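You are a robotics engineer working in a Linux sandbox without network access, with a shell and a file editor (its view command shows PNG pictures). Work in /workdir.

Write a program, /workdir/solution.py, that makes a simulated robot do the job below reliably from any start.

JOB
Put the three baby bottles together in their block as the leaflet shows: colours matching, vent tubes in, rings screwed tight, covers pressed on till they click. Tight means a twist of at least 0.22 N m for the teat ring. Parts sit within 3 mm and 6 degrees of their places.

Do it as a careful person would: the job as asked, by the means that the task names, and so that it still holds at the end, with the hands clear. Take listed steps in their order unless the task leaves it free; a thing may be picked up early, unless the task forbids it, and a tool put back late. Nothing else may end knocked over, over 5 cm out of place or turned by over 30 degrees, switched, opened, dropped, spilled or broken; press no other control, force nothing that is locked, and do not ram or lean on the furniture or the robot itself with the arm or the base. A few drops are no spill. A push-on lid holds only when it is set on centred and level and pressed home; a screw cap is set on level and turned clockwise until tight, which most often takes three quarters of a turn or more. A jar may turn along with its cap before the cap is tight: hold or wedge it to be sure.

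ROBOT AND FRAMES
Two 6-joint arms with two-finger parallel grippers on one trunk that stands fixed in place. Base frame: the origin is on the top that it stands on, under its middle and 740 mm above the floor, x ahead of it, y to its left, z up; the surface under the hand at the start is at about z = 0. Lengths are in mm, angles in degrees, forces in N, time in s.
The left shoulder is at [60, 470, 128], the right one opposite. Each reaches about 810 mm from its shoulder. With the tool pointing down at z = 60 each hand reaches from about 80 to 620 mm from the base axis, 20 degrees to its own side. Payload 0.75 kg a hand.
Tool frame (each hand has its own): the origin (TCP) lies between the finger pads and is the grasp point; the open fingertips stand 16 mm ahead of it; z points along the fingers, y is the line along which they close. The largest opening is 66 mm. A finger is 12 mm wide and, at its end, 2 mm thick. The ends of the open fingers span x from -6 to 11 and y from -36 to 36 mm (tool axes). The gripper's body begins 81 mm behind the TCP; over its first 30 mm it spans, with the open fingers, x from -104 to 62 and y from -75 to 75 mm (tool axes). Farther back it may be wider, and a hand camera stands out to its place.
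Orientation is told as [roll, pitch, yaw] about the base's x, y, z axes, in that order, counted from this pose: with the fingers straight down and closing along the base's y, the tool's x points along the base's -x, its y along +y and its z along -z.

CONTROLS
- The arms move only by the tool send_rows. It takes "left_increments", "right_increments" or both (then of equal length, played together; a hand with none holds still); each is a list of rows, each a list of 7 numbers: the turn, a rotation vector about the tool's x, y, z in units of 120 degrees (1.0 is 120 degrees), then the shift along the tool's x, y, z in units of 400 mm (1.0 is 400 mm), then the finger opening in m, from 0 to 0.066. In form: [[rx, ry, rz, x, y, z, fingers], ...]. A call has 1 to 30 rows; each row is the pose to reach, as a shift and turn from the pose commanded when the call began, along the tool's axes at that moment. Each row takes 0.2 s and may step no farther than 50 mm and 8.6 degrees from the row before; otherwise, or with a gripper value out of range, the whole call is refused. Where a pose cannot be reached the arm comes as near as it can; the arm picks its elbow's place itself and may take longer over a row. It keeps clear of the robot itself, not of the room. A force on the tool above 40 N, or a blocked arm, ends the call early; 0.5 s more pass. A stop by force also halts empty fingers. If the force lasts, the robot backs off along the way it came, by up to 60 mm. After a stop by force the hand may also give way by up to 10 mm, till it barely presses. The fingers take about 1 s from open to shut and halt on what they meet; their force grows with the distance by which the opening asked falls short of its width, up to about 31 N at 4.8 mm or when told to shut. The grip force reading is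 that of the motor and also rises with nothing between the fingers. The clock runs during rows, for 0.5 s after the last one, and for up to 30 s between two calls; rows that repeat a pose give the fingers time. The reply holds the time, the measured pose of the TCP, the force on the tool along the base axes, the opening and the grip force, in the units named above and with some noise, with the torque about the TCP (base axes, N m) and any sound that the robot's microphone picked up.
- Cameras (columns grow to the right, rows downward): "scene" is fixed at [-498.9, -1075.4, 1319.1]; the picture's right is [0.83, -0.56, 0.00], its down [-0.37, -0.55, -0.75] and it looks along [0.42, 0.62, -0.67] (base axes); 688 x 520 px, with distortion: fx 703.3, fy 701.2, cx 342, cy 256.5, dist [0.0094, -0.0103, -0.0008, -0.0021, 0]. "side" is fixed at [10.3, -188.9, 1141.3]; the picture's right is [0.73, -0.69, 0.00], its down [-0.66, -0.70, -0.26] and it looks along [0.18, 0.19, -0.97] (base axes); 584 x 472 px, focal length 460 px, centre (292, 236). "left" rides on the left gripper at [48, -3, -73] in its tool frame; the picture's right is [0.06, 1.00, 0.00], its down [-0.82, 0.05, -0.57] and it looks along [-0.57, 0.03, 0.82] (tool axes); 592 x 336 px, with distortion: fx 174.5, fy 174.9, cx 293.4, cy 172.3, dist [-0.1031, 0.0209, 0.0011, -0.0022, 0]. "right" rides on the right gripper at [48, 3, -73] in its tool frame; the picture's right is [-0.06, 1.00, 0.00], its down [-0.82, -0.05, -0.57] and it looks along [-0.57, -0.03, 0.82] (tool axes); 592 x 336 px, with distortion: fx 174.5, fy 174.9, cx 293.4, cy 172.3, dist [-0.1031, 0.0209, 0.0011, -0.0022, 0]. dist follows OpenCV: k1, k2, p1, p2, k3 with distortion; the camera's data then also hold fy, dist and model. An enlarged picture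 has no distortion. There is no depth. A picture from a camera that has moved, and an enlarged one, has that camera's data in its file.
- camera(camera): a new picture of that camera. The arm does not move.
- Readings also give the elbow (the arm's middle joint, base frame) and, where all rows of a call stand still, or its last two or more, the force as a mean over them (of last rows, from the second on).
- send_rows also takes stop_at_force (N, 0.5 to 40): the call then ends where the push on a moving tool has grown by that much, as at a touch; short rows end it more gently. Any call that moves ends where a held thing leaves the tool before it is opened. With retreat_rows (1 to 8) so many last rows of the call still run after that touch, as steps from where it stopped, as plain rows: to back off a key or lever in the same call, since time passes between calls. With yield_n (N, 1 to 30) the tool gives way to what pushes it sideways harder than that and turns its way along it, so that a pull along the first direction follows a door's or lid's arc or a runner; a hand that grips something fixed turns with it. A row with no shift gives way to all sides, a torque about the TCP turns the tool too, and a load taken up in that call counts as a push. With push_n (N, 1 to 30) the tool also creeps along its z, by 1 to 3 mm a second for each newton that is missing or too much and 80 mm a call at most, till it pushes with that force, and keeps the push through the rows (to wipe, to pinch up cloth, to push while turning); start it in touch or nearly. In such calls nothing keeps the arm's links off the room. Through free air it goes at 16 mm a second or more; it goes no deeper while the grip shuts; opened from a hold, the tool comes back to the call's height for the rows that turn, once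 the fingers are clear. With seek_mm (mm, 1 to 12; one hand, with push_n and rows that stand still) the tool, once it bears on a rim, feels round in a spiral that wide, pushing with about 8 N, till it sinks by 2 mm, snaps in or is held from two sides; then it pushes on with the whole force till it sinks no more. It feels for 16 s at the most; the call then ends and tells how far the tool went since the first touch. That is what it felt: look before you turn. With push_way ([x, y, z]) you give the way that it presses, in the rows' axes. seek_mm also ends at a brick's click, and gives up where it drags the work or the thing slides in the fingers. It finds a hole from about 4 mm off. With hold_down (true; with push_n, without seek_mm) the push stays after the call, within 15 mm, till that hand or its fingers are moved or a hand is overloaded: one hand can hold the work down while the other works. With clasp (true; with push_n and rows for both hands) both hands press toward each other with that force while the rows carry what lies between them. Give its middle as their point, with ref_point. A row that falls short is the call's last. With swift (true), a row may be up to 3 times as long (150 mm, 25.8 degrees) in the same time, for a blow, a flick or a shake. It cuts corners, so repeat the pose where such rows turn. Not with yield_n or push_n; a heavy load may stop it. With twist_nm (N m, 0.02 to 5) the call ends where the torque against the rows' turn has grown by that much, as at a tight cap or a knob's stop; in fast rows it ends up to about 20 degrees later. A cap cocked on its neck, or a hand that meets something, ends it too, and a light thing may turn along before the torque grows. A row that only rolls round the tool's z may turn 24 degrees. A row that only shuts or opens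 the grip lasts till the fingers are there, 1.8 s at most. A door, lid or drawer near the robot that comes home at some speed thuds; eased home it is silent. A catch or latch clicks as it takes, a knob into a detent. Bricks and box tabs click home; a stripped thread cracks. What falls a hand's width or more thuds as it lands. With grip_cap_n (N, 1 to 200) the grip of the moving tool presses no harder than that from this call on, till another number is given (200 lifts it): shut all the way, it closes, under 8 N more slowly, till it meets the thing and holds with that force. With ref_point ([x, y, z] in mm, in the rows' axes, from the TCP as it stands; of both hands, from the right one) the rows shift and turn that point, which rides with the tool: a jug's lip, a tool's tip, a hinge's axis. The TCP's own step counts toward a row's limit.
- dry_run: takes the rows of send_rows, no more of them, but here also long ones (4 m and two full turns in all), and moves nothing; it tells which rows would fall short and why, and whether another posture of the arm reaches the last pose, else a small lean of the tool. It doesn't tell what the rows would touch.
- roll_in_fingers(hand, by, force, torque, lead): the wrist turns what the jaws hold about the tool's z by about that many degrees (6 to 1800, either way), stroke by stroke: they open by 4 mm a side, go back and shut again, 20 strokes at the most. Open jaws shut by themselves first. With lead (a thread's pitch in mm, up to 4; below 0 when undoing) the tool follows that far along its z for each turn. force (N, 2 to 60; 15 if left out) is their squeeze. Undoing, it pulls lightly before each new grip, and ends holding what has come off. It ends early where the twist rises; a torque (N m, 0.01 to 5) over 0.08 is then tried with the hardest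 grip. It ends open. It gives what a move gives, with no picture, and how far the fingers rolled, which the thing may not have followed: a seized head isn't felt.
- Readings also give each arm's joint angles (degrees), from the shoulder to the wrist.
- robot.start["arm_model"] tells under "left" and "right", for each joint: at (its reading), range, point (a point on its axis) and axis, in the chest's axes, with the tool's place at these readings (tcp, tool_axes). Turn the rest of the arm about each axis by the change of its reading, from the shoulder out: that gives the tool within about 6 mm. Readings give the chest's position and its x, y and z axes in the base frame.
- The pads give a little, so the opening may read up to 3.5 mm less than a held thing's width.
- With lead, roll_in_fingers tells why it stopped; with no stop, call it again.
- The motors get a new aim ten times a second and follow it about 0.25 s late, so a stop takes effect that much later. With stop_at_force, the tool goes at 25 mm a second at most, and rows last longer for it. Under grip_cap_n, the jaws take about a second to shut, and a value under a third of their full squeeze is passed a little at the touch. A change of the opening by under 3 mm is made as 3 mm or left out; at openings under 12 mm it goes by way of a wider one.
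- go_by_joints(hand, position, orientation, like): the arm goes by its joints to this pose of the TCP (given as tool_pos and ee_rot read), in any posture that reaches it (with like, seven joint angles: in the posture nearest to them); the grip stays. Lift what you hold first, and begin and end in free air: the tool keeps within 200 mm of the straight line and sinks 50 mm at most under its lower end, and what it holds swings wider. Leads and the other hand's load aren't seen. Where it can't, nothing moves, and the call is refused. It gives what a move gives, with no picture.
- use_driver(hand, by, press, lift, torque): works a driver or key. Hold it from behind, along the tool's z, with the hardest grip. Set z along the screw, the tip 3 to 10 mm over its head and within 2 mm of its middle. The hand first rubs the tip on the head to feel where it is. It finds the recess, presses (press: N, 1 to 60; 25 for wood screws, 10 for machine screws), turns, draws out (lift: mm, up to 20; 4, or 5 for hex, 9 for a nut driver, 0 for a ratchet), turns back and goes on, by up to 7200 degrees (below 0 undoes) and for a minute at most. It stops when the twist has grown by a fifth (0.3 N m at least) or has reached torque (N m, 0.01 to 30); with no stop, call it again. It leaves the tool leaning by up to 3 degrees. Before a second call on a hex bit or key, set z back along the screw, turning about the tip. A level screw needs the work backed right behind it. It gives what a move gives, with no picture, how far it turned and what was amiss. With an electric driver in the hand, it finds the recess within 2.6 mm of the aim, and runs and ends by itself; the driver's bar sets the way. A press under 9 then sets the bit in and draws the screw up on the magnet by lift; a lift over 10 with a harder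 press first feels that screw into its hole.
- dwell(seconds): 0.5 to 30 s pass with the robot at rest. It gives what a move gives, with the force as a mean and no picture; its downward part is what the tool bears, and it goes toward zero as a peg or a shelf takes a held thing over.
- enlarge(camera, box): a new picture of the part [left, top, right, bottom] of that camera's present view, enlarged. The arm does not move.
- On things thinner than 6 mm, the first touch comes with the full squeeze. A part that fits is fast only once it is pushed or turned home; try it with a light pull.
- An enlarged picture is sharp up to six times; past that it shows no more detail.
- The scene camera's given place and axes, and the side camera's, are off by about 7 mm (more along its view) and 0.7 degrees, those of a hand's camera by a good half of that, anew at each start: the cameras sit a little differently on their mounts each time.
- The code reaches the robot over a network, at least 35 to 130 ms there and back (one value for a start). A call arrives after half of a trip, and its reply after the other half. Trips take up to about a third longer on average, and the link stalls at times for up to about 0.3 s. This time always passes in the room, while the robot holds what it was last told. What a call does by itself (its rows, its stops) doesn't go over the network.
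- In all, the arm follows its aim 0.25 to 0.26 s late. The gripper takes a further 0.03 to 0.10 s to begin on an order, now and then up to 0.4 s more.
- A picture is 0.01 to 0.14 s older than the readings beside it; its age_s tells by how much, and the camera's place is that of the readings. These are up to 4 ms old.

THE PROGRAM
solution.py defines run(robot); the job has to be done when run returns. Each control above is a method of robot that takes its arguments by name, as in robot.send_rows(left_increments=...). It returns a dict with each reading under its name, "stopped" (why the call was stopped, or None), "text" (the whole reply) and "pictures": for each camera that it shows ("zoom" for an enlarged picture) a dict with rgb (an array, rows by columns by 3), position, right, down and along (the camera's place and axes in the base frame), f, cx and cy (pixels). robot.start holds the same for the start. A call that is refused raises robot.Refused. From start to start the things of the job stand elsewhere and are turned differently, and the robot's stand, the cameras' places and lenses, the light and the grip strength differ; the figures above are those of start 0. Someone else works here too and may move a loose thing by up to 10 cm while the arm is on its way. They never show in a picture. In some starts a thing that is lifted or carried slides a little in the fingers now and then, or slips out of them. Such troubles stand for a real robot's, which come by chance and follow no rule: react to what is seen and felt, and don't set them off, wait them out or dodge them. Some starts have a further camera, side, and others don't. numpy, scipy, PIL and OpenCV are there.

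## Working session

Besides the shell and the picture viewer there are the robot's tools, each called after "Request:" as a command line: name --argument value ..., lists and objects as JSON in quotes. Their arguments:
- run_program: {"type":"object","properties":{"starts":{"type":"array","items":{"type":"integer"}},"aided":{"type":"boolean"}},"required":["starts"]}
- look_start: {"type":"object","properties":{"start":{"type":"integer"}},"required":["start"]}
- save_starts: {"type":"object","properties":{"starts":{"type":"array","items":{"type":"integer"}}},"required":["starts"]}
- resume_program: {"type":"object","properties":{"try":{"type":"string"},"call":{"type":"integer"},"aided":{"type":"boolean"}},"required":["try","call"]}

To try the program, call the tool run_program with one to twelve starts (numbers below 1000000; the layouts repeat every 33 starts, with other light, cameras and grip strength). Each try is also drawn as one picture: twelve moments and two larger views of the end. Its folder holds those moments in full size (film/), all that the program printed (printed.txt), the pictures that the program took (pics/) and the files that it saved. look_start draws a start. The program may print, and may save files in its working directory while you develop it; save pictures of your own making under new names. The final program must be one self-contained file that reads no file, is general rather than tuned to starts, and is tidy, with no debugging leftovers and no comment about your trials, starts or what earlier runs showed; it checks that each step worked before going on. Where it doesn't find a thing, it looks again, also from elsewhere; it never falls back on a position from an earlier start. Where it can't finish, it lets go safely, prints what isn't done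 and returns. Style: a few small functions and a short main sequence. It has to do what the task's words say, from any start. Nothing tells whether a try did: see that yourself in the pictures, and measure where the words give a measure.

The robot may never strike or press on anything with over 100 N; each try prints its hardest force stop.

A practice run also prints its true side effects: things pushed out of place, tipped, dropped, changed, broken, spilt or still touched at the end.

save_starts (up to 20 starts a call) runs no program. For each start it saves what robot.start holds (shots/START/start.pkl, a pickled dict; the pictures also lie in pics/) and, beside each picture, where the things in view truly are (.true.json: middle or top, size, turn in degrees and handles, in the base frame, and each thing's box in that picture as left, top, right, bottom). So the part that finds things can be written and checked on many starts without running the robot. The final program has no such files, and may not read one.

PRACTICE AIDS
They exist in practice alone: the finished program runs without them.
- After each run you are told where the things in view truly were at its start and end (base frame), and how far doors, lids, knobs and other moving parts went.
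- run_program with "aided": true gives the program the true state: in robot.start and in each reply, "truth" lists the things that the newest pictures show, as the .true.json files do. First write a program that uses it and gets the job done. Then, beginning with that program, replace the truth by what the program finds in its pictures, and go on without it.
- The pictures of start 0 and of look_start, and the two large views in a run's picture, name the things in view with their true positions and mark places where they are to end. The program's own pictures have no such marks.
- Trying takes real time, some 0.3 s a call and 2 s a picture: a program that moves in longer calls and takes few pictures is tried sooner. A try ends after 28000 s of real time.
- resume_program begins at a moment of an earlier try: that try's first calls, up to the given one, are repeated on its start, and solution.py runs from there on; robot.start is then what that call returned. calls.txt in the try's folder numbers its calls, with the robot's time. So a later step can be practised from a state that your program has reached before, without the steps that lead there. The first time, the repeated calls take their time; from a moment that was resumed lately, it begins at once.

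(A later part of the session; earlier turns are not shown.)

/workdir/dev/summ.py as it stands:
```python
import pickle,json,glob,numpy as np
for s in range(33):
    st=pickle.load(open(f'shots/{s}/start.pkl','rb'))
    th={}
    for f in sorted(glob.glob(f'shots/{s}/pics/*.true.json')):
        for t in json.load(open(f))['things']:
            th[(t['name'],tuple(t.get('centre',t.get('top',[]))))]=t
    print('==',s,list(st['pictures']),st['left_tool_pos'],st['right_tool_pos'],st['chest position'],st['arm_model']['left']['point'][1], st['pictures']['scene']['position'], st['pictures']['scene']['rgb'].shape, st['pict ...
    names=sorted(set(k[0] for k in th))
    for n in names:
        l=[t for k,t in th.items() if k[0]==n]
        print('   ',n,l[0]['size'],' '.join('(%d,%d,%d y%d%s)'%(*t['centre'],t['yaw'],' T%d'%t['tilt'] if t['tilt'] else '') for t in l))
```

```bash
cd /workdir; python3 dev/summ.py | tail -n +150; python3 - <<'E'
import pickle,cv2,numpy as np
ims=[]
for s in range(33):
    st=pickle.load(open(f'shots/{s}/start.pkl','rb'))
    im=st['pictures']['scene']['rgb'][:,:,::-1].copy()
    cv2.putText(im,str(s),(10,40),0,1.3,(0,255,255),2)
    ims.append(im)
for k in range(0,33,6):
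    b=ims[k:k+6]
    while len(b)<6:b.append(b[0]*0)
    cv2.imwrite(f'v/scenes{k//6}.png',np.vstack([np.hstack(b[:3]),np.hstack(b[3:])]))
E
```

```text
    bottle block [290.0, 90.0, 30.0] (270,120,15 y-90)
    bottle leaflet [420.0, 193.0, 265.0] (585,162,133 y-84)
    teat cover [50.0, 50.0, 49.0] (481,-201,25 y-8) (371,56,25 y-159) (541,-314,25 y-146)
    teat ring [50.0, 50.0, 53.0] (341,-107,27 y117) (307,-253,27 y-40) (217,-298,27 y-139)
    tube stand [200.0, 70.0, 84.0] (405,430,42 y-90)
    vent tube [36.0, 36.0, 85.0] (309,469,43 y119) (410,160,43 y-20) (192,347,12 y-87 T78)
    vented bottle [54.0, 54.0, 112.0] (243,596,56 y150) (118,144,56 y-98) (405,242,56 y40)
== 19 ['scene', 'right', 'left', 'side'] [351.0, 35.5, 217.2] [313.4, -277.4, 287.8] [-0.2, 0.0, 127.8] [60.0, 470.0, 0.0] [ 701.5 -631.2  626.7] (520, 688, 3) 550.7 (336, 592, 3) 174.5
    bottle block [290.0, 90.0, 30.0] (255,-54,15 y-114)
    bottle leaflet [420.0, 193.0, 265.0] (583,73,133 y-87)
    teat cover [50.0, 50.0, 49.0] (423,-346,25 y-155) (429,-189,25 y14) (80,-284,25 y38)
    teat ring [50.0, 50.0, 53.0] (324,-319,27 y-128) (274,-404,27 y-167) (413,1,27 y-41)
    tube stand [200.0, 70.0, 84.0] (365,399,42 y-109)
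    vent tube [36.0, 36.0, 85.0] (253,341,43 y13) (419,124,43 y-165) (386,261,12 y-49 T78)
    vented bottle [54.0, 54.0, 112.0] (90,323,56 y-27) (95,104,56 y115) (219,177,56 y62)
== 20 ['scene', 'right', 'left', 'side'] [287.1, 2.6, 215.3] [302.5, -289.2, 311.5] [0.0, 0.2, 128.1] [60.0, 470.0, 0.0] [-56.5 561.4 770.9] (520, 688, 3) 531.4 (336, 592, 3) 174.5
    bottle block [290.0, 90.0, 30.0] (268,-71,15 y-91)
    bottle leaflet [420.0, 193.0, 265.0] (590,-80,133 y-100)
    teat cover [50.0, 50.0, 49.0] (155,-116,25 y-136) (338,-600,25 y-47) (368,-319,25 y-35)
    teat ring [50.0, 50.0, 53.0] (159,-222,27 y-91) (260,-351,27 y-5) (455,-430,27 y-48)
    tube stand [200.0, 70.0, 84.0] (359,260,42 y-61)
    vent tube [36.0, 36.0, 85.0] (193,183,43 y68) (367,29,43 y-61) (437,141,12 y-125 T78)
    vented bottle [54.0, 54.0, 112.0] (114,305,56 y59) (399,-171,56 y-159) (520,267,56 y97)
== 21 ['scene', 'right', 'left', 'side'] [331.7, 119.2, 218.1] [394.6, -469.7, 210.9] [-0.0, -0.1, 128.0] [60.0, 470.0, 0.0] [-482.8 1080.8 1388.6] (520, 688, 3) 703.3 (336, 592, 3) 174.5
    bottle block [290.0, 90.0, 30.0] (288,8,15 y170)
    bottle leaflet [420.0, 193.0, 265.0] (610,115,133 y-93)
    teat cover [50.0, 50.0, 49.0] (341,129,25 y-35) (370,-250,25 y127) (190,-329,25 y-165)
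    teat ring [50.0, 50.0, 53.0] (163,-134,27 y-104) (291,-295,27 y-98) (353,-118,27 y-96)
    tube stand [200.0, 70.0, 84.0] (421,354,42 y-82)
    vent tube [36.0, 36.0, 85.0] (323,556,43 y114) (365,204,43 y91) (371,314,15 y93 T73)
    vented bottle [54.0, 54.0, 112.0] (252,495,56 y-87) (225,140,56 y-135) (254,287,56 y-96)
== 22 ['scene', 'right', 'left', 'side'] [341.3, 89.0, 217.7] [317.8, -271.8, 264.1] [0.1, 0.1, 128.0] [60.0, 470.0, 0.0] [-489.3 1145.2 1214.6] (520, 688, 3) 703.3 (336, 592, 3) 174.5
    bottle block [290.0, 90.0, 30.0] (195,-74,15 y80)
    bottle leaflet [420.0, 193.0, 265.0] (613,-76,133 y-95)
    teat cover [50.0, 50.0, 49.0] (434,-189,25 y89) (295,-549,25 y93) (480,-375,25 y0)
    teat ring [50.0, 50.0, 53.0] (360,-294,27 y-165) (368,-459,27 y-45) (243,-389,27 y-155)
    tube stand [200.0, 70.0, 84.0] (405,230,42 y-90)
    vent tube [36.0, 36.0, 85.0] (485,347,43 y33) (204,235,43 y-99) (482,296,12 y20 T78)
    vented bottle [54.0, 54.0, 112.0] (310,184,56 y140) (92,303,56 y-122) (330,-42,56 y37)
== 23 ['scene', 'right', 'left', 'side'] [343.0, 79.3, 216.8] [343.0, -238.5, 263.2] [-0.2, 0.1, 128.0] [60.0, 470.0, 0.0] [-176.9 -312.3  938.9] (520, 688, 3) 667.8 (336, 592, 3) 174.5
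    bottle block [290.0, 90.0, 30.0] (264,-22,15 y-21)
    bottle leaflet [420.0, 193.0, 265.0] (607,3,133 y-100)
    teat cover [50.0, 50.0, 49.0] (266,-213,25 y-134) (379,-214,25 y-169) (514,-292,25 y84)
    teat ring [50.0, 50.0, 53.0] (107,-268,27 y-108) (386,-333,27 y-162) (220,-394,27 y86)
    tube stand [200.0, 70.0, 84.0] (405,280,42 y-90)
    vent tube [36.0, 36.0, 85.0] (434,421,43 y-123) (473,268,43 y118) (192,283,43 y59)
    vented bottle [54.0, 54.0, 112.0] (317,403,56 y-173) (225,185,56 y72) (290,292,56 y12)
== 24 ['scene', 'right', 'left', 'side'] [329.8, 126.0, 217.9] [344.8, -236.2, 262.3] [-0.1, -0.0, 128.0] [60.0, 470.0, 0.0] [-294.   799.7 1074.6] (520, 688, 3) 703.3 (336, 592, 3) 174.5
    bottle block [290.0, 90.0, 30.0] (174,-68,15 y81)
    bottle leaflet [420.0, 193.0, 265.0] (602,-12,133 y-82)
    teat cover [50.0, 50.0, 49.0] (287,-411,25 y142) (487,-350,25 y133) (403,-204,25 y70)
    teat ring [50.0, 50.0, 53.0] (489,-487,27 y-21) (368,-365,27 y2) (251,-541,27 y-56)
    tube stand [200.0, 70.0, 84.0] (405,230,42 y-90)
    vent tube [36.0, 36.0, 85.0] (495,258,43 y-80) (417,-60,43 y-114) (490,355,12 y-63 T78)
    vented bottle [54.0, 54.0, 112.0] (285,298,56 y-157) (172,166,56 y-50) (348,413,56 y-176)
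== 25 ['scene', 'right', 'left', 'side'] [345.9, 235.1, 241.5] [395.5, -468.5, 234.4] [-0.1, 0.0, 128.0] [60.0, 470.0, 0.0] [-367.4 -606.2  758.1] (520, 688, 3) 700.1 (336, 592, 3) 174.5
    bottle block [290.0, 90.0, 30.0] (277,44,15 y-94)
    bottle leaflet [420.0, 193.0, 265.0] (570,-13,133 y-92)
    teat cover [50.0, 50.0, 49.0] (174,-385,25 y-65) (254,-461,25 y96) (366,-173,25 y98)
    teat ring [50.0, 50.0, 53.0] (272,-167,27 y35) (57,-195,27 y-73) (269,-364,27 y-157)
    tube stand [200.0, 70.0, 84.0] (405,330,42 y-90)
    vent tube [36.0, 36.0, 85.0] (208,320,43 y87) (477,270,43 y-176) (400,456,43 y-9 T2)
    vented bottle [54.0, 54.0, 112.0] (273,460,56 y-41) (400,8,56 y5) (302,335,56 y-94)
== 26 ['scene', 'right', 'left', 'side'] [396.2, 469.8, 275.0] [357.5, -468.9, 282.2] [0.1, 0.1, 128.1] [60.0, 470.0, 0.0] [-217.9 -759.8  960.2] (520, 688, 3) 508.4 (336, 592, 3) 174.5
    bottle block [290.0, 90.0, 30.0] (239,-97,15 y-85)
    spare teats box [110.0, 60.0, 150.0] (675,370,75 y-83)
    teat cover [50.0, 50.0, 49.0] (352,-103,25 y62) (388,-459,25 y-34) (262,-397,25 y22)
    teat ring [50.0, 50.0, 53.0] (221,-537,27 y81) (283,-662,27 y163) (105,-314,27 y-51)
    tube stand [200.0, 70.0, 84.0] (355,180,42 y-90)
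    vent tube [36.0, 36.0, 85.0] (367,40,43 y170) (304,206,43 y15) (135,-35,43 y103)
    vented bottle [54.0, 54.0, 112.0] (220,208,56 y162) (88,283,56 y-118) (111,117,56 y140)
== 27 ['scene', 'right', 'left', 'side'] [341.1, 89.2, 217.7] [316.6, -156.4, 248.5] [0.1, -0.1, 127.9] [60.0, 470.0, 0.0] [-463.9 1163.4 1299.1] (520, 688, 3) 703.3 (336, 592, 3) 174.5
    bottle block [290.0, 90.0, 30.0] (283,-62,15 y87)
    bottle leaflet [420.0, 193.0, 265.0] (512,-14,133 y-93)
    teat cover [50.0, 50.0, 49.0] (159,-268,25 y-4) (246,-414,25 y39) (403,-293,25 y-146)
    teat ring [50.0, 50.0, 53.0] (607,-290,27 y-85) (487,-287,27 y-97) (334,-378,27 y-166)
    tube stand [200.0, 70.0, 84.0] (401,332,42 y-96)
    vent tube [36.0, 36.0, 85.0] (188,369,43 y135) (447,281,43 y178) (206,308,12 y-25 T78)
    vented bottle [54.0, 54.0, 112.0] (291,388,56 y-164) (127,186,56 y106) (450,499,56 y-47)
== 28 ['scene', 'right', 'left', 'side'] [296.3, 193.4, 268.6] [348.4, -41.7, 216.9] [-0.1, -0.0, 128.0] [60.0, 470.0, 0.0] [-312.1 -580.6  907.5] (520, 688, 3) 576.0 (336, 592, 3) 174.5
    bottle block [290.0, 90.0, 30.0] (291,62,15 y-131)
    bottle leaflet [420.0, 193.0, 265.0] (581,-18,133 y-102)
    teat cover [50.0, 50.0, 49.0] (353,-512,25 y-101) (241,-225,25 y171) (333,-321,25 y-71)
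    teat ring [50.0, 50.0, 53.0] (468,-389,27 y-120) (70,-193,27 y29) (107,-295,27 y0)
    tube stand [200.0, 70.0, 84.0] (439,331,42 y-93)
    vent tube [36.0, 36.0, 85.0] (342,365,12 y-176 T78) (493,304,43 y100) (200,404,43 y17)
    vented bottle [54.0, 54.0, 112.0] (285,420,56 y-25) (152,268,56 y118) (380,520,56 y159)
== 29 ['scene', 'right', 'left', 'side'] [288.2, -6.4, 216.2] [294.6, -411.1, 243.2] [-0.0, 0.0, 128.0] [60.0, 470.0, 0.0] [-249.6 -702.4 1216.1] (520, 688, 3) 703.3 (336, 592, 3) 174.5
    bottle block [290.0, 90.0, 30.0] (178,-68,15 y-84)
    bottle leaflet [420.0, 193.0, 265.0] (570,-66,133 y-98)
    teat cover [50.0, 50.0, 49.0] (342,-263,25 y173) (538,-414,25 y52) (387,-486,25 y147)
    teat ring [50.0, 50.0, 53.0] (128,-270,27 y-37) (204,-433,27 y-70) (271,-307,27 y85)
    tube stand [200.0, 70.0, 84.0] (405,280,42 y-90)
    vent tube [36.0, 36.0, 85.0] (358,141,43 y27) (208,266,43 y24) (362,-67,12 y-82 T78)
    vented bottle [54.0, 54.0, 112.0] (131,296,56 y-119) (301,31,56 y-12) (300,334,56 y174)
== 30 ['scene', 'right', 'left', 'side'] [304.9, 287.5, 342.7] [287.2, -1.0, 217.0] [-0.1, 0.0, 127.9] [60.0, 470.0, 0.0] [-265.6 -747.1 1089. ] (520, 688, 3) 639.9 (336, 592, 3) 174.5
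    bottle block [290.0, 90.0, 30.0] (230,108,15 y-150)
    bottle leaflet [420.0, 193.0, 265.0] (612,105,133 y-96)
    teat cover [50.0, 50.0, 49.0] (336,-412,25 y65) (151,-336,25 y-16) (163,-173,25 y122)
    teat ring [50.0, 50.0, 53.0] (373,-163,27 y86) (274,-273,27 y114) (520,-183,27 y-14)
    tube stand [200.0, 70.0, 84.0] (405,430,42 y-90)
    vent tube [36.0, 36.0, 85.0] (479,397,43 y-145) (189,376,43 y28) (417,566,12 y-94 T78)
    vented bottle [54.0, 54.0, 112.0] (251,582,56 y-48) (267,319,56 y165) (572,426,56 y-98)
== 31 ['scene', 'right', 'left', 'side'] [327.0, 134.4, 217.9] [363.2, -204.7, 218.6] [-0.0, 0.1, 128.0] [60.0, 470.0, 0.0] [-194.7 -870.3 1179.2] (520, 688, 3) 703.3 (336, 592, 3) 174.5
    bottle block [290.0, 90.0, 30.0] (238,120,15 y-3)
    bottle leaflet [420.0, 193.0, 265.0] (522,-22,133 y-85)
    teat cover [50.0, 50.0, 49.0] (73,-290,25 y-65) (380,-370,25 y6) (262,-342,25 y-151)
    teat ring [50.0, 50.0, 53.0] (104,-62,27 y165) (186,-164,27 y157) (496,-470,27 y10)
    tube stand [200.0, 70.0, 84.0] (405,330,42 y-90)
    vent tube [36.0, 36.0, 85.0] (488,339,43 y-127) (206,224,43 y150) (340,-27,12 y109 T78)
    vented bottle [54.0, 54.0, 112.0] (307,449,56 y-139) (306,250,56 y-11) (286,332,56 y166)
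== 32 ['scene', 'right', 'left', 'side'] [333.0, 115.3, 217.9] [362.3, -206.3, 218.8] [-0.1, 0.1, 128.0] [60.0, 470.0, 0.0] [ -94.7 -701.8  881.2] (520, 688, 3) 561.3 (336, 592, 3) 174.5
    bottle block [290.0, 90.0, 30.0] (169,-48,15 y73)
    bottle leaflet [420.0, 193.0, 265.0] (604,-54,133 y-88)
    teat cover [50.0, 50.0, 49.0] (594,-378,25 y-115) (306,-215,25 y-164) (437,-303,25 y-39)
    teat ring [50.0, 50.0, 53.0] (348,-587,27 y42) (245,-312,27 y103) (234,-512,27 y180)
    tube stand [200.0, 70.0, 84.0] (428,189,42 y-91)
    vent tube [36.0, 36.0, 85.0] (271,156,43 y-97) (365,207,14 y139 T83) (328,366,43 y114)
    vented bottle [54.0, 54.0, 112.0] (300,229,56 y132) (177,174,56 y-128) (363,3,56 y106)
```

View /workdir/v/scenes0.png

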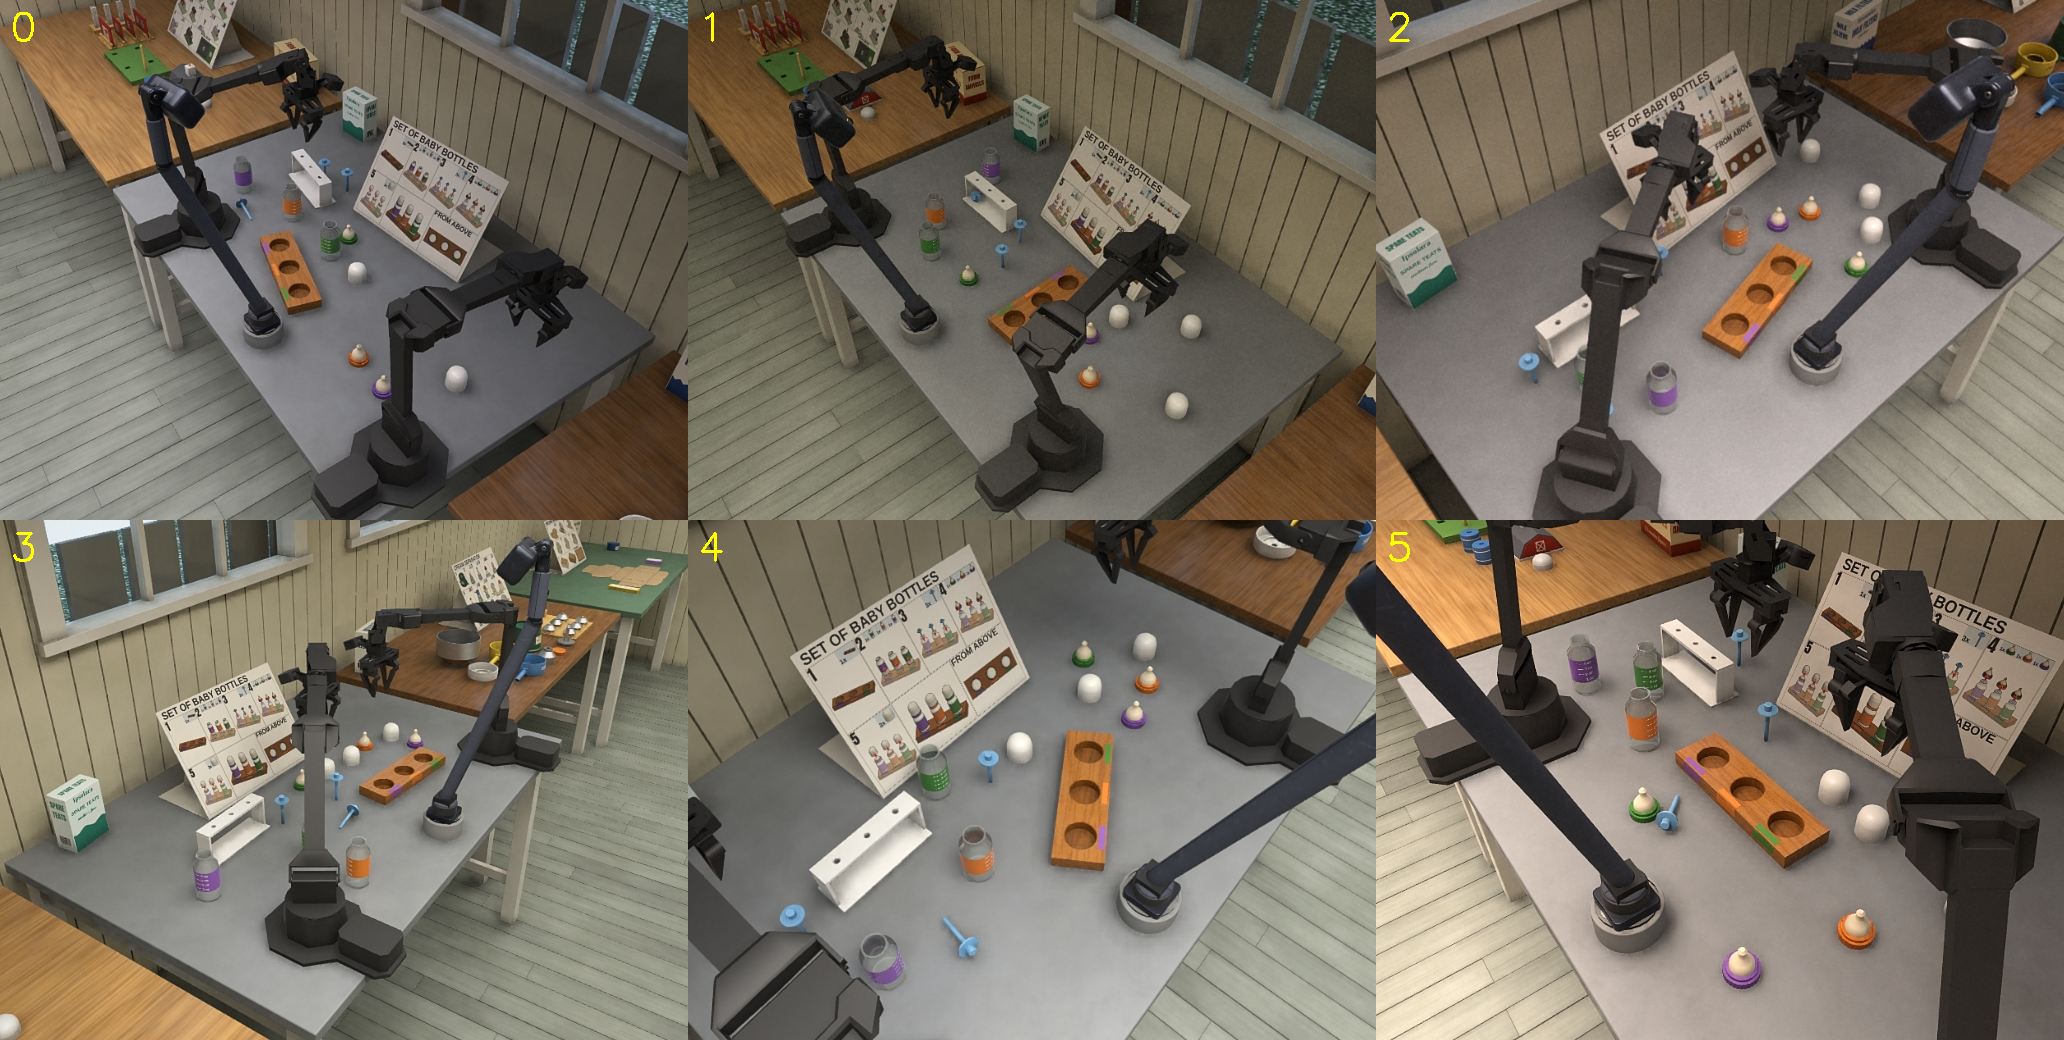

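View /workdir/v/scenes3.png

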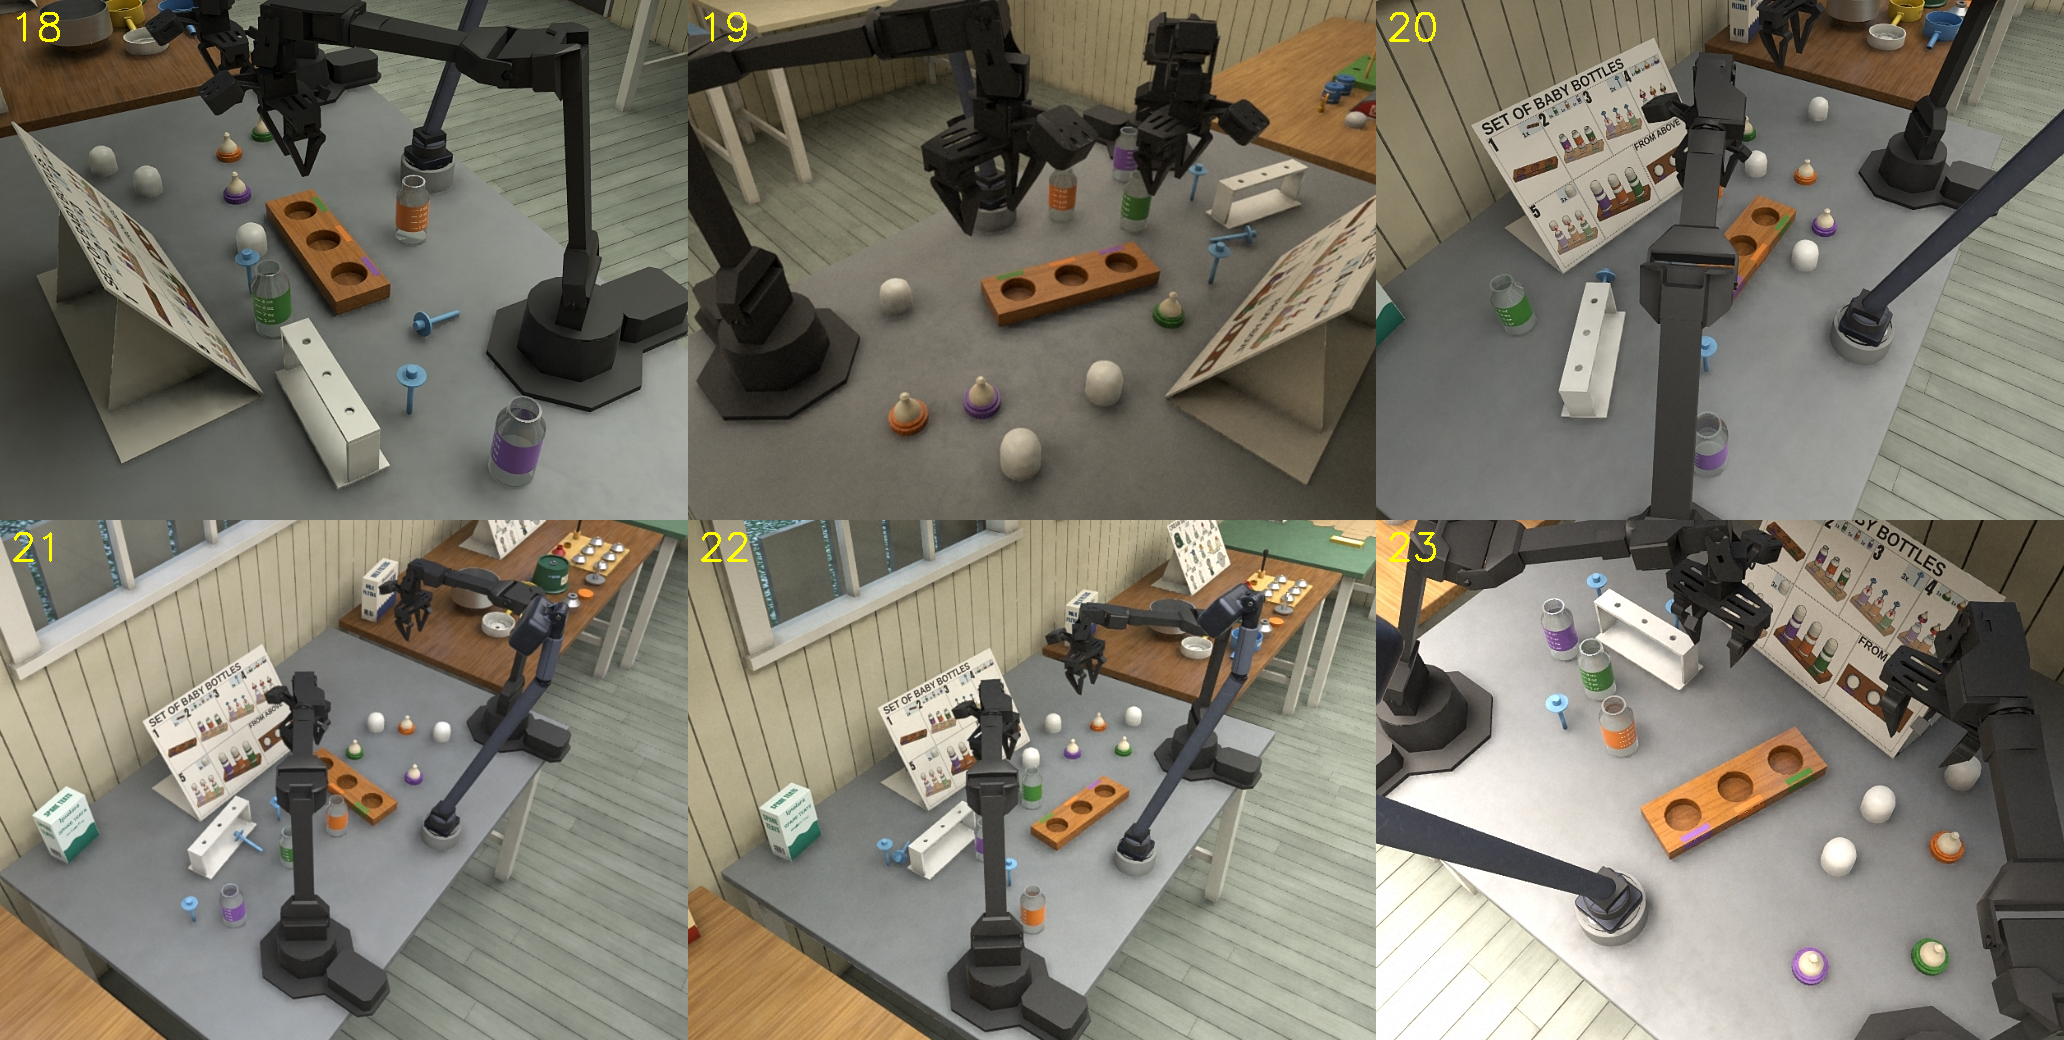

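```bash
cd /workdir; cat > solution.py <<'E'
import numpy as np, cv2, pickle, time
def run(robot):
    print(type(robot), [a for a in dir(robot) if not a.startswith('_')])
    print(robot.start.get('truth'))
    for i,box in enumerate([[90,10,350,290],[100,90,230,230],[200,20,340,160],[130,160,260,300],[220,100,350,230],[350,200,440,360],[370,100,490,220],[110,260,250,400],[160,380,310,480],[210,210,330,300]]):
        t=time.time()
        r=robot.enlarge(camera='scene',box=box)
        p=r['pictures']['zoom']
        print(time.time()-t,{k:(v if k!='rgb' else v.shape) for k,v in p.items()}, r['text'], r.keys())
        cv2.imwrite(f'z{i}.png',p['rgb'][:,:,::-1])
E
```

```text
(no output)
```

Request:
run_program --starts '[4]' --aided true

```text
start 4: the program ran to its end; ended at 1 s after 10 calls; force stops 0; side effects: none; picture: runs/003_start4/film.png
truly, at the start (base frame, mm): bottle block middle [208.0, -102.0, 15.0], turned -57.0 degrees; vented bottle middle [240.0, 350.0, 56.0], turned 28.0 degrees; vent tube middle [388.0, 393.0, 43.0], turned -8.0 degrees; vented bottle middle [258.0, 128.0, 56.0], turned -170.0 degrees; vent tube middle [370.0, -23.0, 43.0], turned 84.0 degrees; vented bottle middle [436.0, 55.0, 56.0], turned 166.0 degrees; vent tube middle [197.0, 240.0, 12.0], turned 75.0 degrees; teat ring middle [253.0, -329.0, 27.0], turned 177.0 degrees; teat cover middle [367.0, -330.0, 25.0], turned 167.0 degrees; teat ring middle [289.0, -431.0, 27.0], turned -161.0 degrees; teat cover middle [373.0, -111.0, 25.0], turned -163.0 degrees; teat ring middle [442.0, -408.0, 27.0], turned 157.0 degrees; teat cover middle [352.0, -513.0, 25.0], turned -89.0 degrees; tube stand middle [405.0, 230.0, 42.0], turned -90.0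 degrees; spare teats box middle [725.0, 420.0, 75.0], turned -83.0 degrees; bottle leaflet middle [590.0, -74.0, 133.0], turned -90.0 degrees
truly, at the end (base frame, mm): bottle block middle [208.0, -102.0, 15.0], turned -57.0 degrees; vented bottle middle [240.0, 350.0, 56.0], turned 28.0 degrees; vent tube middle [388.0, 393.0, 43.0], turned -8.0 degrees; vented bottle middle [258.0, 128.0, 56.0], turned -170.0 degrees; vent tube middle [370.0, -23.0, 43.0], turned 84.0 degrees; vented bottle middle [436.0, 55.0, 56.0], turned 166.0 degrees; vent tube middle [197.0, 240.0, 12.0], turned 75.0 degrees; teat ring middle [253.0, -329.0, 27.0], turned 177.0 degrees; teat cover middle [367.0, -330.0, 25.0], turned 167.0 degrees; teat ring middle [289.0, -431.0, 27.0], turned -161.0 degrees; teat cover middle [373.0, -111.0, 25.0], turned -163.0 degrees; teat ring middle [442.0, -408.0, 27.0], turned 157.0 degrees; teat cover middle [352.0, -513.0, 25.0], turned -89.0 degrees; tube stand middle [405.0, 230.0, 42.0], turned -90.0 degrees; spare teats box middle [725.0, 420.0, 75.0], turned -83.0 degrees; bottle leaflet middle [590.0, -74.0, 133.0], turned -90.0 degrees
[-156.1,  463.9,  951.3]), 'right': array([-0.7671, -0.6416,  0.    ]), 'down': array([-0.5072,  0.6064, -0.6124]), 'along': array([ 0.3929, -0.4698, -0.7905]), 'f': 2455.9, 'cx': 569.2, 'cy': 621.1, 'age_s': 0.028, 'rgb': (516, 688, 3)} 3.96 times; it has an f, cx and cy of its own dict_keys(['stopped', 'text', '3.96 times; it has an f, cx and cy of its own', 'truth', 'pictures'])
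0.5928819179534912 {'position': array([-156.1,  463.9,  951.3]), 'right': array([-0.7671, -0.6416,  0.    ]), 'down': array([-0.5072,  0.6064, -0.6124]), 'along': array([ 0.3929, -0.4698, -0.7905]), 'f': 1992.1, 'cx': 173.4, 'cy': 182.1, 'age_s': 0.051, 'rgb': (516, 688, 3)} 3.21 times; it has an f, cx and cy of its own dict_keys(['stopped', 'text', '3.21 times; it has an f, cx and cy of its own', 'truth', 'pictures'])
0.5936517715454102 {'position': array([-156.1,  463.9,  951.3]), 'right': array([-0.7671, -0.6416,  0.    ]), 'down': array([-0.5072,  0.6064, -0.6124]), 'along': array([ 0.3929, -0.4698, -0.7905]), 'f': 2658.8, 'cx': -33.9, 'cy': 672.8, 'age_s': 0.03, 'rgb': (516, 688, 3)} 4.29 times; it has an f, cx and cy of its own dict_keys(['stopped', 'text', '4.29 times; it has an f, cx and cy of its own', 'truth', 'pictures'])
0.6128942966461182 {'position': array([-156.1,  463.9,  951.3]), 'right': array([-0.7671, -0.6416,  0.    ]), 'down': array([-0.5072,  0.6064, -0.6124]), 'along': array([ 0.3929, -0.4698, -0.7905]), 'f': 2280.4, 'cx': 938.0, 'cy': -13.1, 'age_s': 0.044, 'rgb': (516, 688, 3)} 3.68 times; it has an f, cx and cy of its own dict_keys(['stopped', 'text', '3.68 times; it has an f, cx and cy of its own', 'truth', 'pictures'])
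0.6218571662902832 {'position': array([-156.1,  463.9,  951.3]), 'right': array([-0.7671, -0.6416,  0.    ]), 'down': array([-0.5072,  0.6064, -0.6124]), 'along': array([ 0.3929, -0.4698, -0.7905]), 'f': 2848.5, 'cx': 834.0, 'cy': -541.1, 'age_s': 0.023, 'rgb': (516, 688, 3)} 4.60 times; it has an f, cx and cy of its own dict_keys(['stopped', 'text', '4.60 times; it has an f, cx and cy of its own', 'truth', 'pictures'])
0.6828534603118896 {'position': array([-156.1,  463.9,  951.3]), 'right': array([-0.7671, -0.6416,  0.    ]), 'down': array([-0.5072,  0.6064, -0.6124]), 'along': array([ 0.3929, -0.4698, -0.7905]), 'f': 3545.1, 'cx': 755.1, 'cy': 266.3, 'age_s': 0.036, 'rgb': (516, 688, 3)} 5.72 times; it has an f, cx and cy of its own dict_keys(['stopped', 'text', '5.72 times; it has an f, cx and cy of its own', 'truth', 'pictures'])
```

```bash
cd /workdir; ls -R runs | head -80; head -c 4500 runs/003_start4/printed.txt; cat runs/003_start4/calls.txt
```

```text
runs:
003_start4

runs/003_start4:
calls.txt
film
film.png
pics
printed.txt
solution.py
z0.png
z1.png
z2.png
z3.png
z4.png
z5.png
z6.png
z7.png
z8.png
z9.png

runs/003_start4/film:
00_0s.png
01_0s.png
02_0s.png
03_0s.png
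04_0s.png
05_0s.png
06_1s.png
07_1s.png
08_1s.png
09_1s.png
10_1s.png
11_1s.png

runs/003_start4/pics:
000_left.json
000_left.png
000_right.json
000_right.png
000_scene.json
000_scene.png
000_side.json
000_side.png
001_zoom.json
001_zoom.png
002_zoom.json
002_zoom.png
003_zoom.json
003_zoom.png
004_zoom.json
004_zoom.png
005_zoom.json
005_zoom.png
006_zoom.json
006_zoom.png
007_zoom.json
007_zoom.png
008_zoom.json
008_zoom.png
009_zoom.json
009_zoom.png
010_zoom.json
010_zoom.png
<class '__main__.Robot'> ['Refused', 'start']
[{'name': 'bottle block', 'centre': [208.0, -102.0, 15.0], 'size': [290.0, 90.0, 30.0], 'yaw': -57.0, 'tilt': 0, 'foot_top_z': [0.0, 30.0]}, {'name': 'vented bottle', 'centre': [240.0, 350.0, 56.0], 'size': [54.0, 54.0, 112.0], 'yaw': 28.0, 'tilt': 0, 'foot_top_z': [0.0, 112.0]}, {'name': 'vent tube', 'centre': [388.0, 393.0, 43.0], 'size': [36.0, 36.0, 85.0], 'yaw': -8.0, 'tilt': 0, 'foot_top_z': [0.0, 85.0]}, {'name': 'vented bottle', 'centre': [258.0, 128.0, 56.0], 'size': [54.0, 54.0, 112.0], 'yaw': -170.0, 'tilt': 0, 'foot_top_z': [0.0, 112.0]}, {'name': 'vent tube', 'centre': [370.0, -23.0, 43.0], 'size': [36.0, 36.0, 85.0], 'yaw': 84.0, 'tilt': 0, 'foot_top_z': [0.0, 85.0]}, {'name': 'vented bottle', 'centre': [436.0, 55.0, 56.0], 'size': [54.0, 54.0, 112.0], 'yaw': 166.0, 'tilt': 0, 'foot_top_z': [0.0, 112.0]}, {'name': 'vent tube', 'centre': [197.0, 240.0, 12.0], 'size': [36.0, 36.0, 85.0], 'yaw': 75.0, 'tilt': 78, 'foot_top_z': [-20.0, 44.0]}, {'name': 'teat ring', 'centre': [253.0, -329.0, 27.0], 'size': [50.0, 50.0, 53.0], 'yaw': 177.0, 'tilt': 0, 'foot_top_z': [0.0, 53.0]}, {'name': 'teat cover', 'centre': [367.0, -330.0, 25.0], 'size': [50.0, 50.0, 49.0], 'yaw': 167.0, 'tilt': 0, 'foot_top_z': [0.0, 49.0]}, {'name': 'teat ring', 'centre':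 [289.0, -431.0, 27.0], 'size': [50.0, 50.0, 53.0], 'yaw': -161.0, 'tilt': 0, 'foot_top_z': [0.0, 53.0]}, {'name': 'teat cover', 'centre': [373.0, -111.0, 25.0], 'size': [50.0, 50.0, 49.0], 'yaw': -163.0, 'tilt': 0, 'foot_top_z': [0.0, 49.0]}, {'name': 'teat ring', 'centre': [442.0, -408.0, 27.0], 'size': [50.0, 50.0, 53.0], 'yaw': 157.0, 'tilt': 0, 'foot_top_z': [0.0, 53.0]}, {'name': 'teat cover', 'centre': [352.0, -513.0, 25.0], 'size': [50.0, 50.0, 49.0], 'yaw': -89.0, 'tilt': 0, 'foot_top_z': [0.0, 49.0]}, {'name': 'tube stand', 'centre': [405.0, 230.0, 42.0], 'size': [200.0, 70.0, 84.0], 'yaw': -90.0, 'tilt': 0, 'foot_top_z': [0.0, 84.0]}, {'name': 'spare teats box', 'centre': [725.0, 420.0, 75.0], 'size': [110.0, 60.0, 150.0], 'yaw': -83.0, 'tilt': 0, 'foot_top_z': [0.0, 150.0]}, {'name': 'bottle leaflet', 'centre': [590.0, -74.0, 133.0], 'size': [420.0, 193.0, 265.0], 'yaw': -90.0, 'tilt': 0, 'foot_top_z': [0.0, 265.0]}]
0.8057782649993896 {'position': array([-156.1,  463.9,  951.3]), 'right': array([-0.7671, -0.6416,  0.    ]), 'down': array([-0.5072,  0.6064, -0.6124]), 'along': array([ 0.3929, -0.4698, -0.7905]), 'f': 1141.2, 'cx': 567.4, 'cy': 454.0, 'age_s': 0.018, 'rgb': (516, 688, 3)} 1.84 times; it has an f, cx and cy of its own dict_keys(['stopped', 'text', '1.84 times; it has an f, cx and cy of its own', 'truth', 'pictures'])
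0.5507843494415283 {'position': array([-156.1,  463.9,  951.3]), 'right': array([-0.7671, -0.6416,  0.    ]), 'down': array([-0.5072,  0.6064, -0.6124]), 'along': array([ 0.3929, -0.4698, -0.7905]), 'f': 2283.0, 'cx': 993.5, 'cy': 613.4, 'age_s': 0.032, 'rgb': (516, 688, 3)} 3.68 times; it has an f, cx and cy of its own dict_keys(['stopped', 'text', '3.68 times; it has an f, cx and cy of its own', 'truth', 'pictures'])
0.5211944580078125 {'position': array([-156.1,  463.9,  951.3]), 'right': array([-0.7671, -0.6416,  0.    ]), 'down': array([-0.5072,  0.6064, -0.6124]), 'along': array([ 0.3929, -0.4698, -0.7905]), 'f': 2281.6, 'cx': 608.0, 'cy': 871.3, 'age_s': 0.045, 'rgb': (516, 688, 3)} 3.68 times; it has an f, cx and cy of its own dict_keys(['stopped', 'text', '3.68 times; it has an f, cx and cy of its own', 'truth', 'pictures'])
0.5186467170715332 {'position': array([-156.1,  463.9,  951.3]), 'right': array([-0.7671, -0.6416,  0.    ]), 'down': array([-0.5072,  0.6064, -0.6124]), 'along': array([ 0.3929, -0.4698, -0.7905]), 'f': 2280.4, 'cx': 883.1, 'cy': 355.4, 'age_s': 0.024, 'rgb': (516, 688, 3)} 3.68 times; it has an f, cx and cy of its own dict_keys(['stopped', 'text', '3.68 times; it has an f, cx and cy of its own', 'truth', 'pictures'])
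0.5463268756866455 {'position': array([-156.1,  463.9,  951.3]), 'right': array([-0.7671, -0.6416,  0.    ]), 'down': array([-0.5072,  0.6064, -0.6124]), 'along': array([ 0.3929, -0.4698, -0.7905]), 'f': 2455.9, 'cx': 569.2, 'cy': 621.1, 'age_s': 0.028, 'rgb': (516, 688, 3)} 3.96 times; it has an f, cx and cy of its own dict_keys(['stopped', 'text', '3.96 times; it has an f, cx and cy of its own', 'truth', 'pictures'])
0.5928819179534912 {'position': array([-156.1,  463.9,  951.3]), 'right': array([-0.7671, -0.6416,  0.    ]), 'down': array(1 0.1 s enlarge
2 0.2 s enlarge
3 0.2 s enlarge
4 0.3 s enlarge
5 0.4 s enlarge
6 0.5 s enlarge
7 0.6 s enlarge
8 0.6 s enlarge
9 0.7 s enlarge
10 0.8 s enlarge
```

View /workdir/runs/003_start4/film.png

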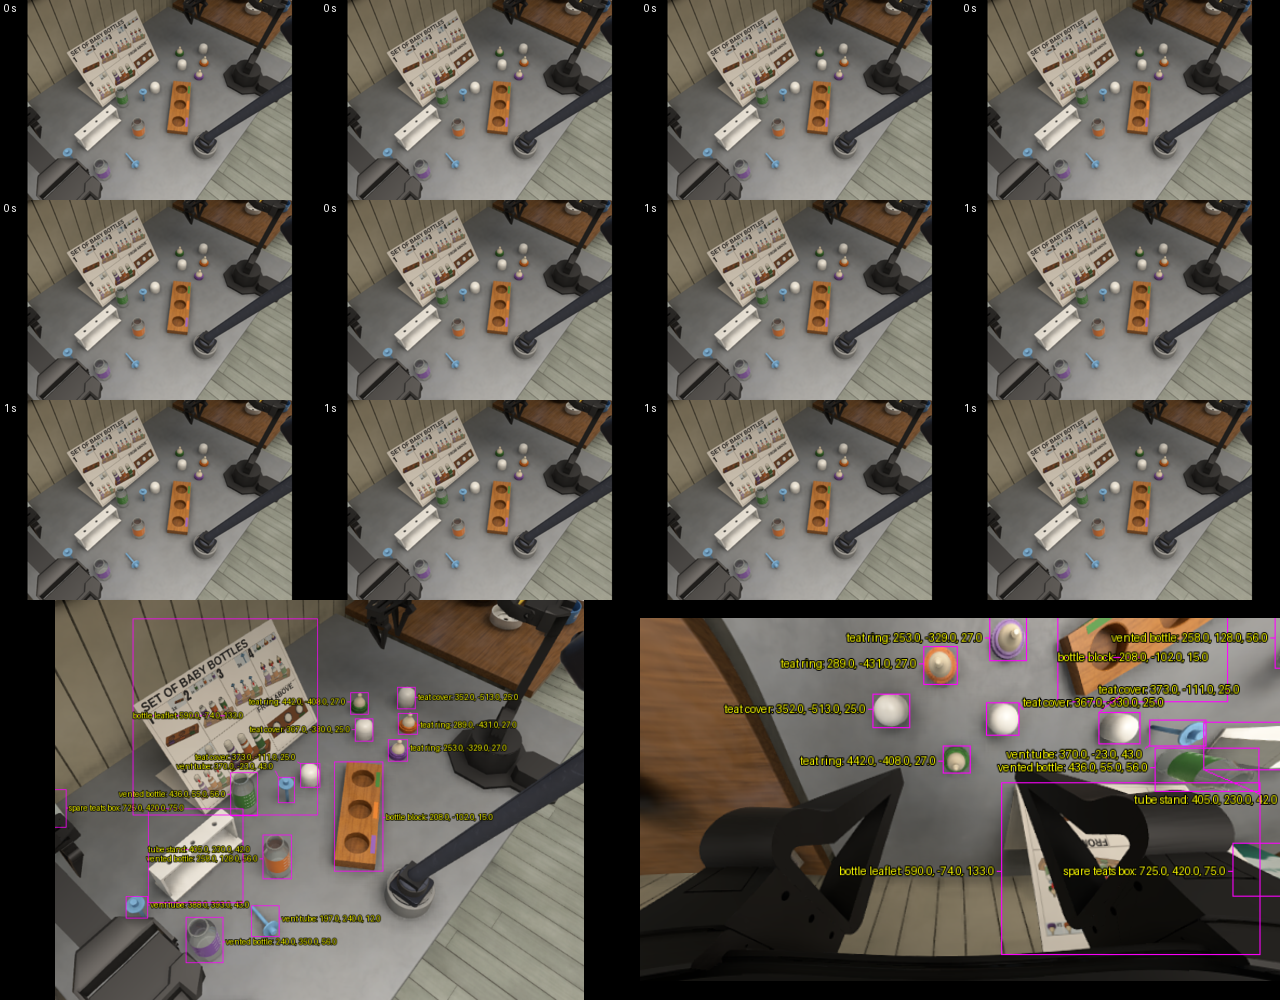

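```bash
cd /workdir; python3 - <<'E'
import cv2,numpy as np
z=[cv2.imread(f'runs/003_start4/z{i}.png') for i in range(10)]
cv2.imwrite('v/a.png',np.vstack([np.hstack(z[1:3]),np.hstack(z[3:5])]))
cv2.imwrite('v/b.png',np.vstack([np.hstack(z[5:8]),np.hstack([z[8],z[9],z[0]])]))
E
```

```text
(no output)
```

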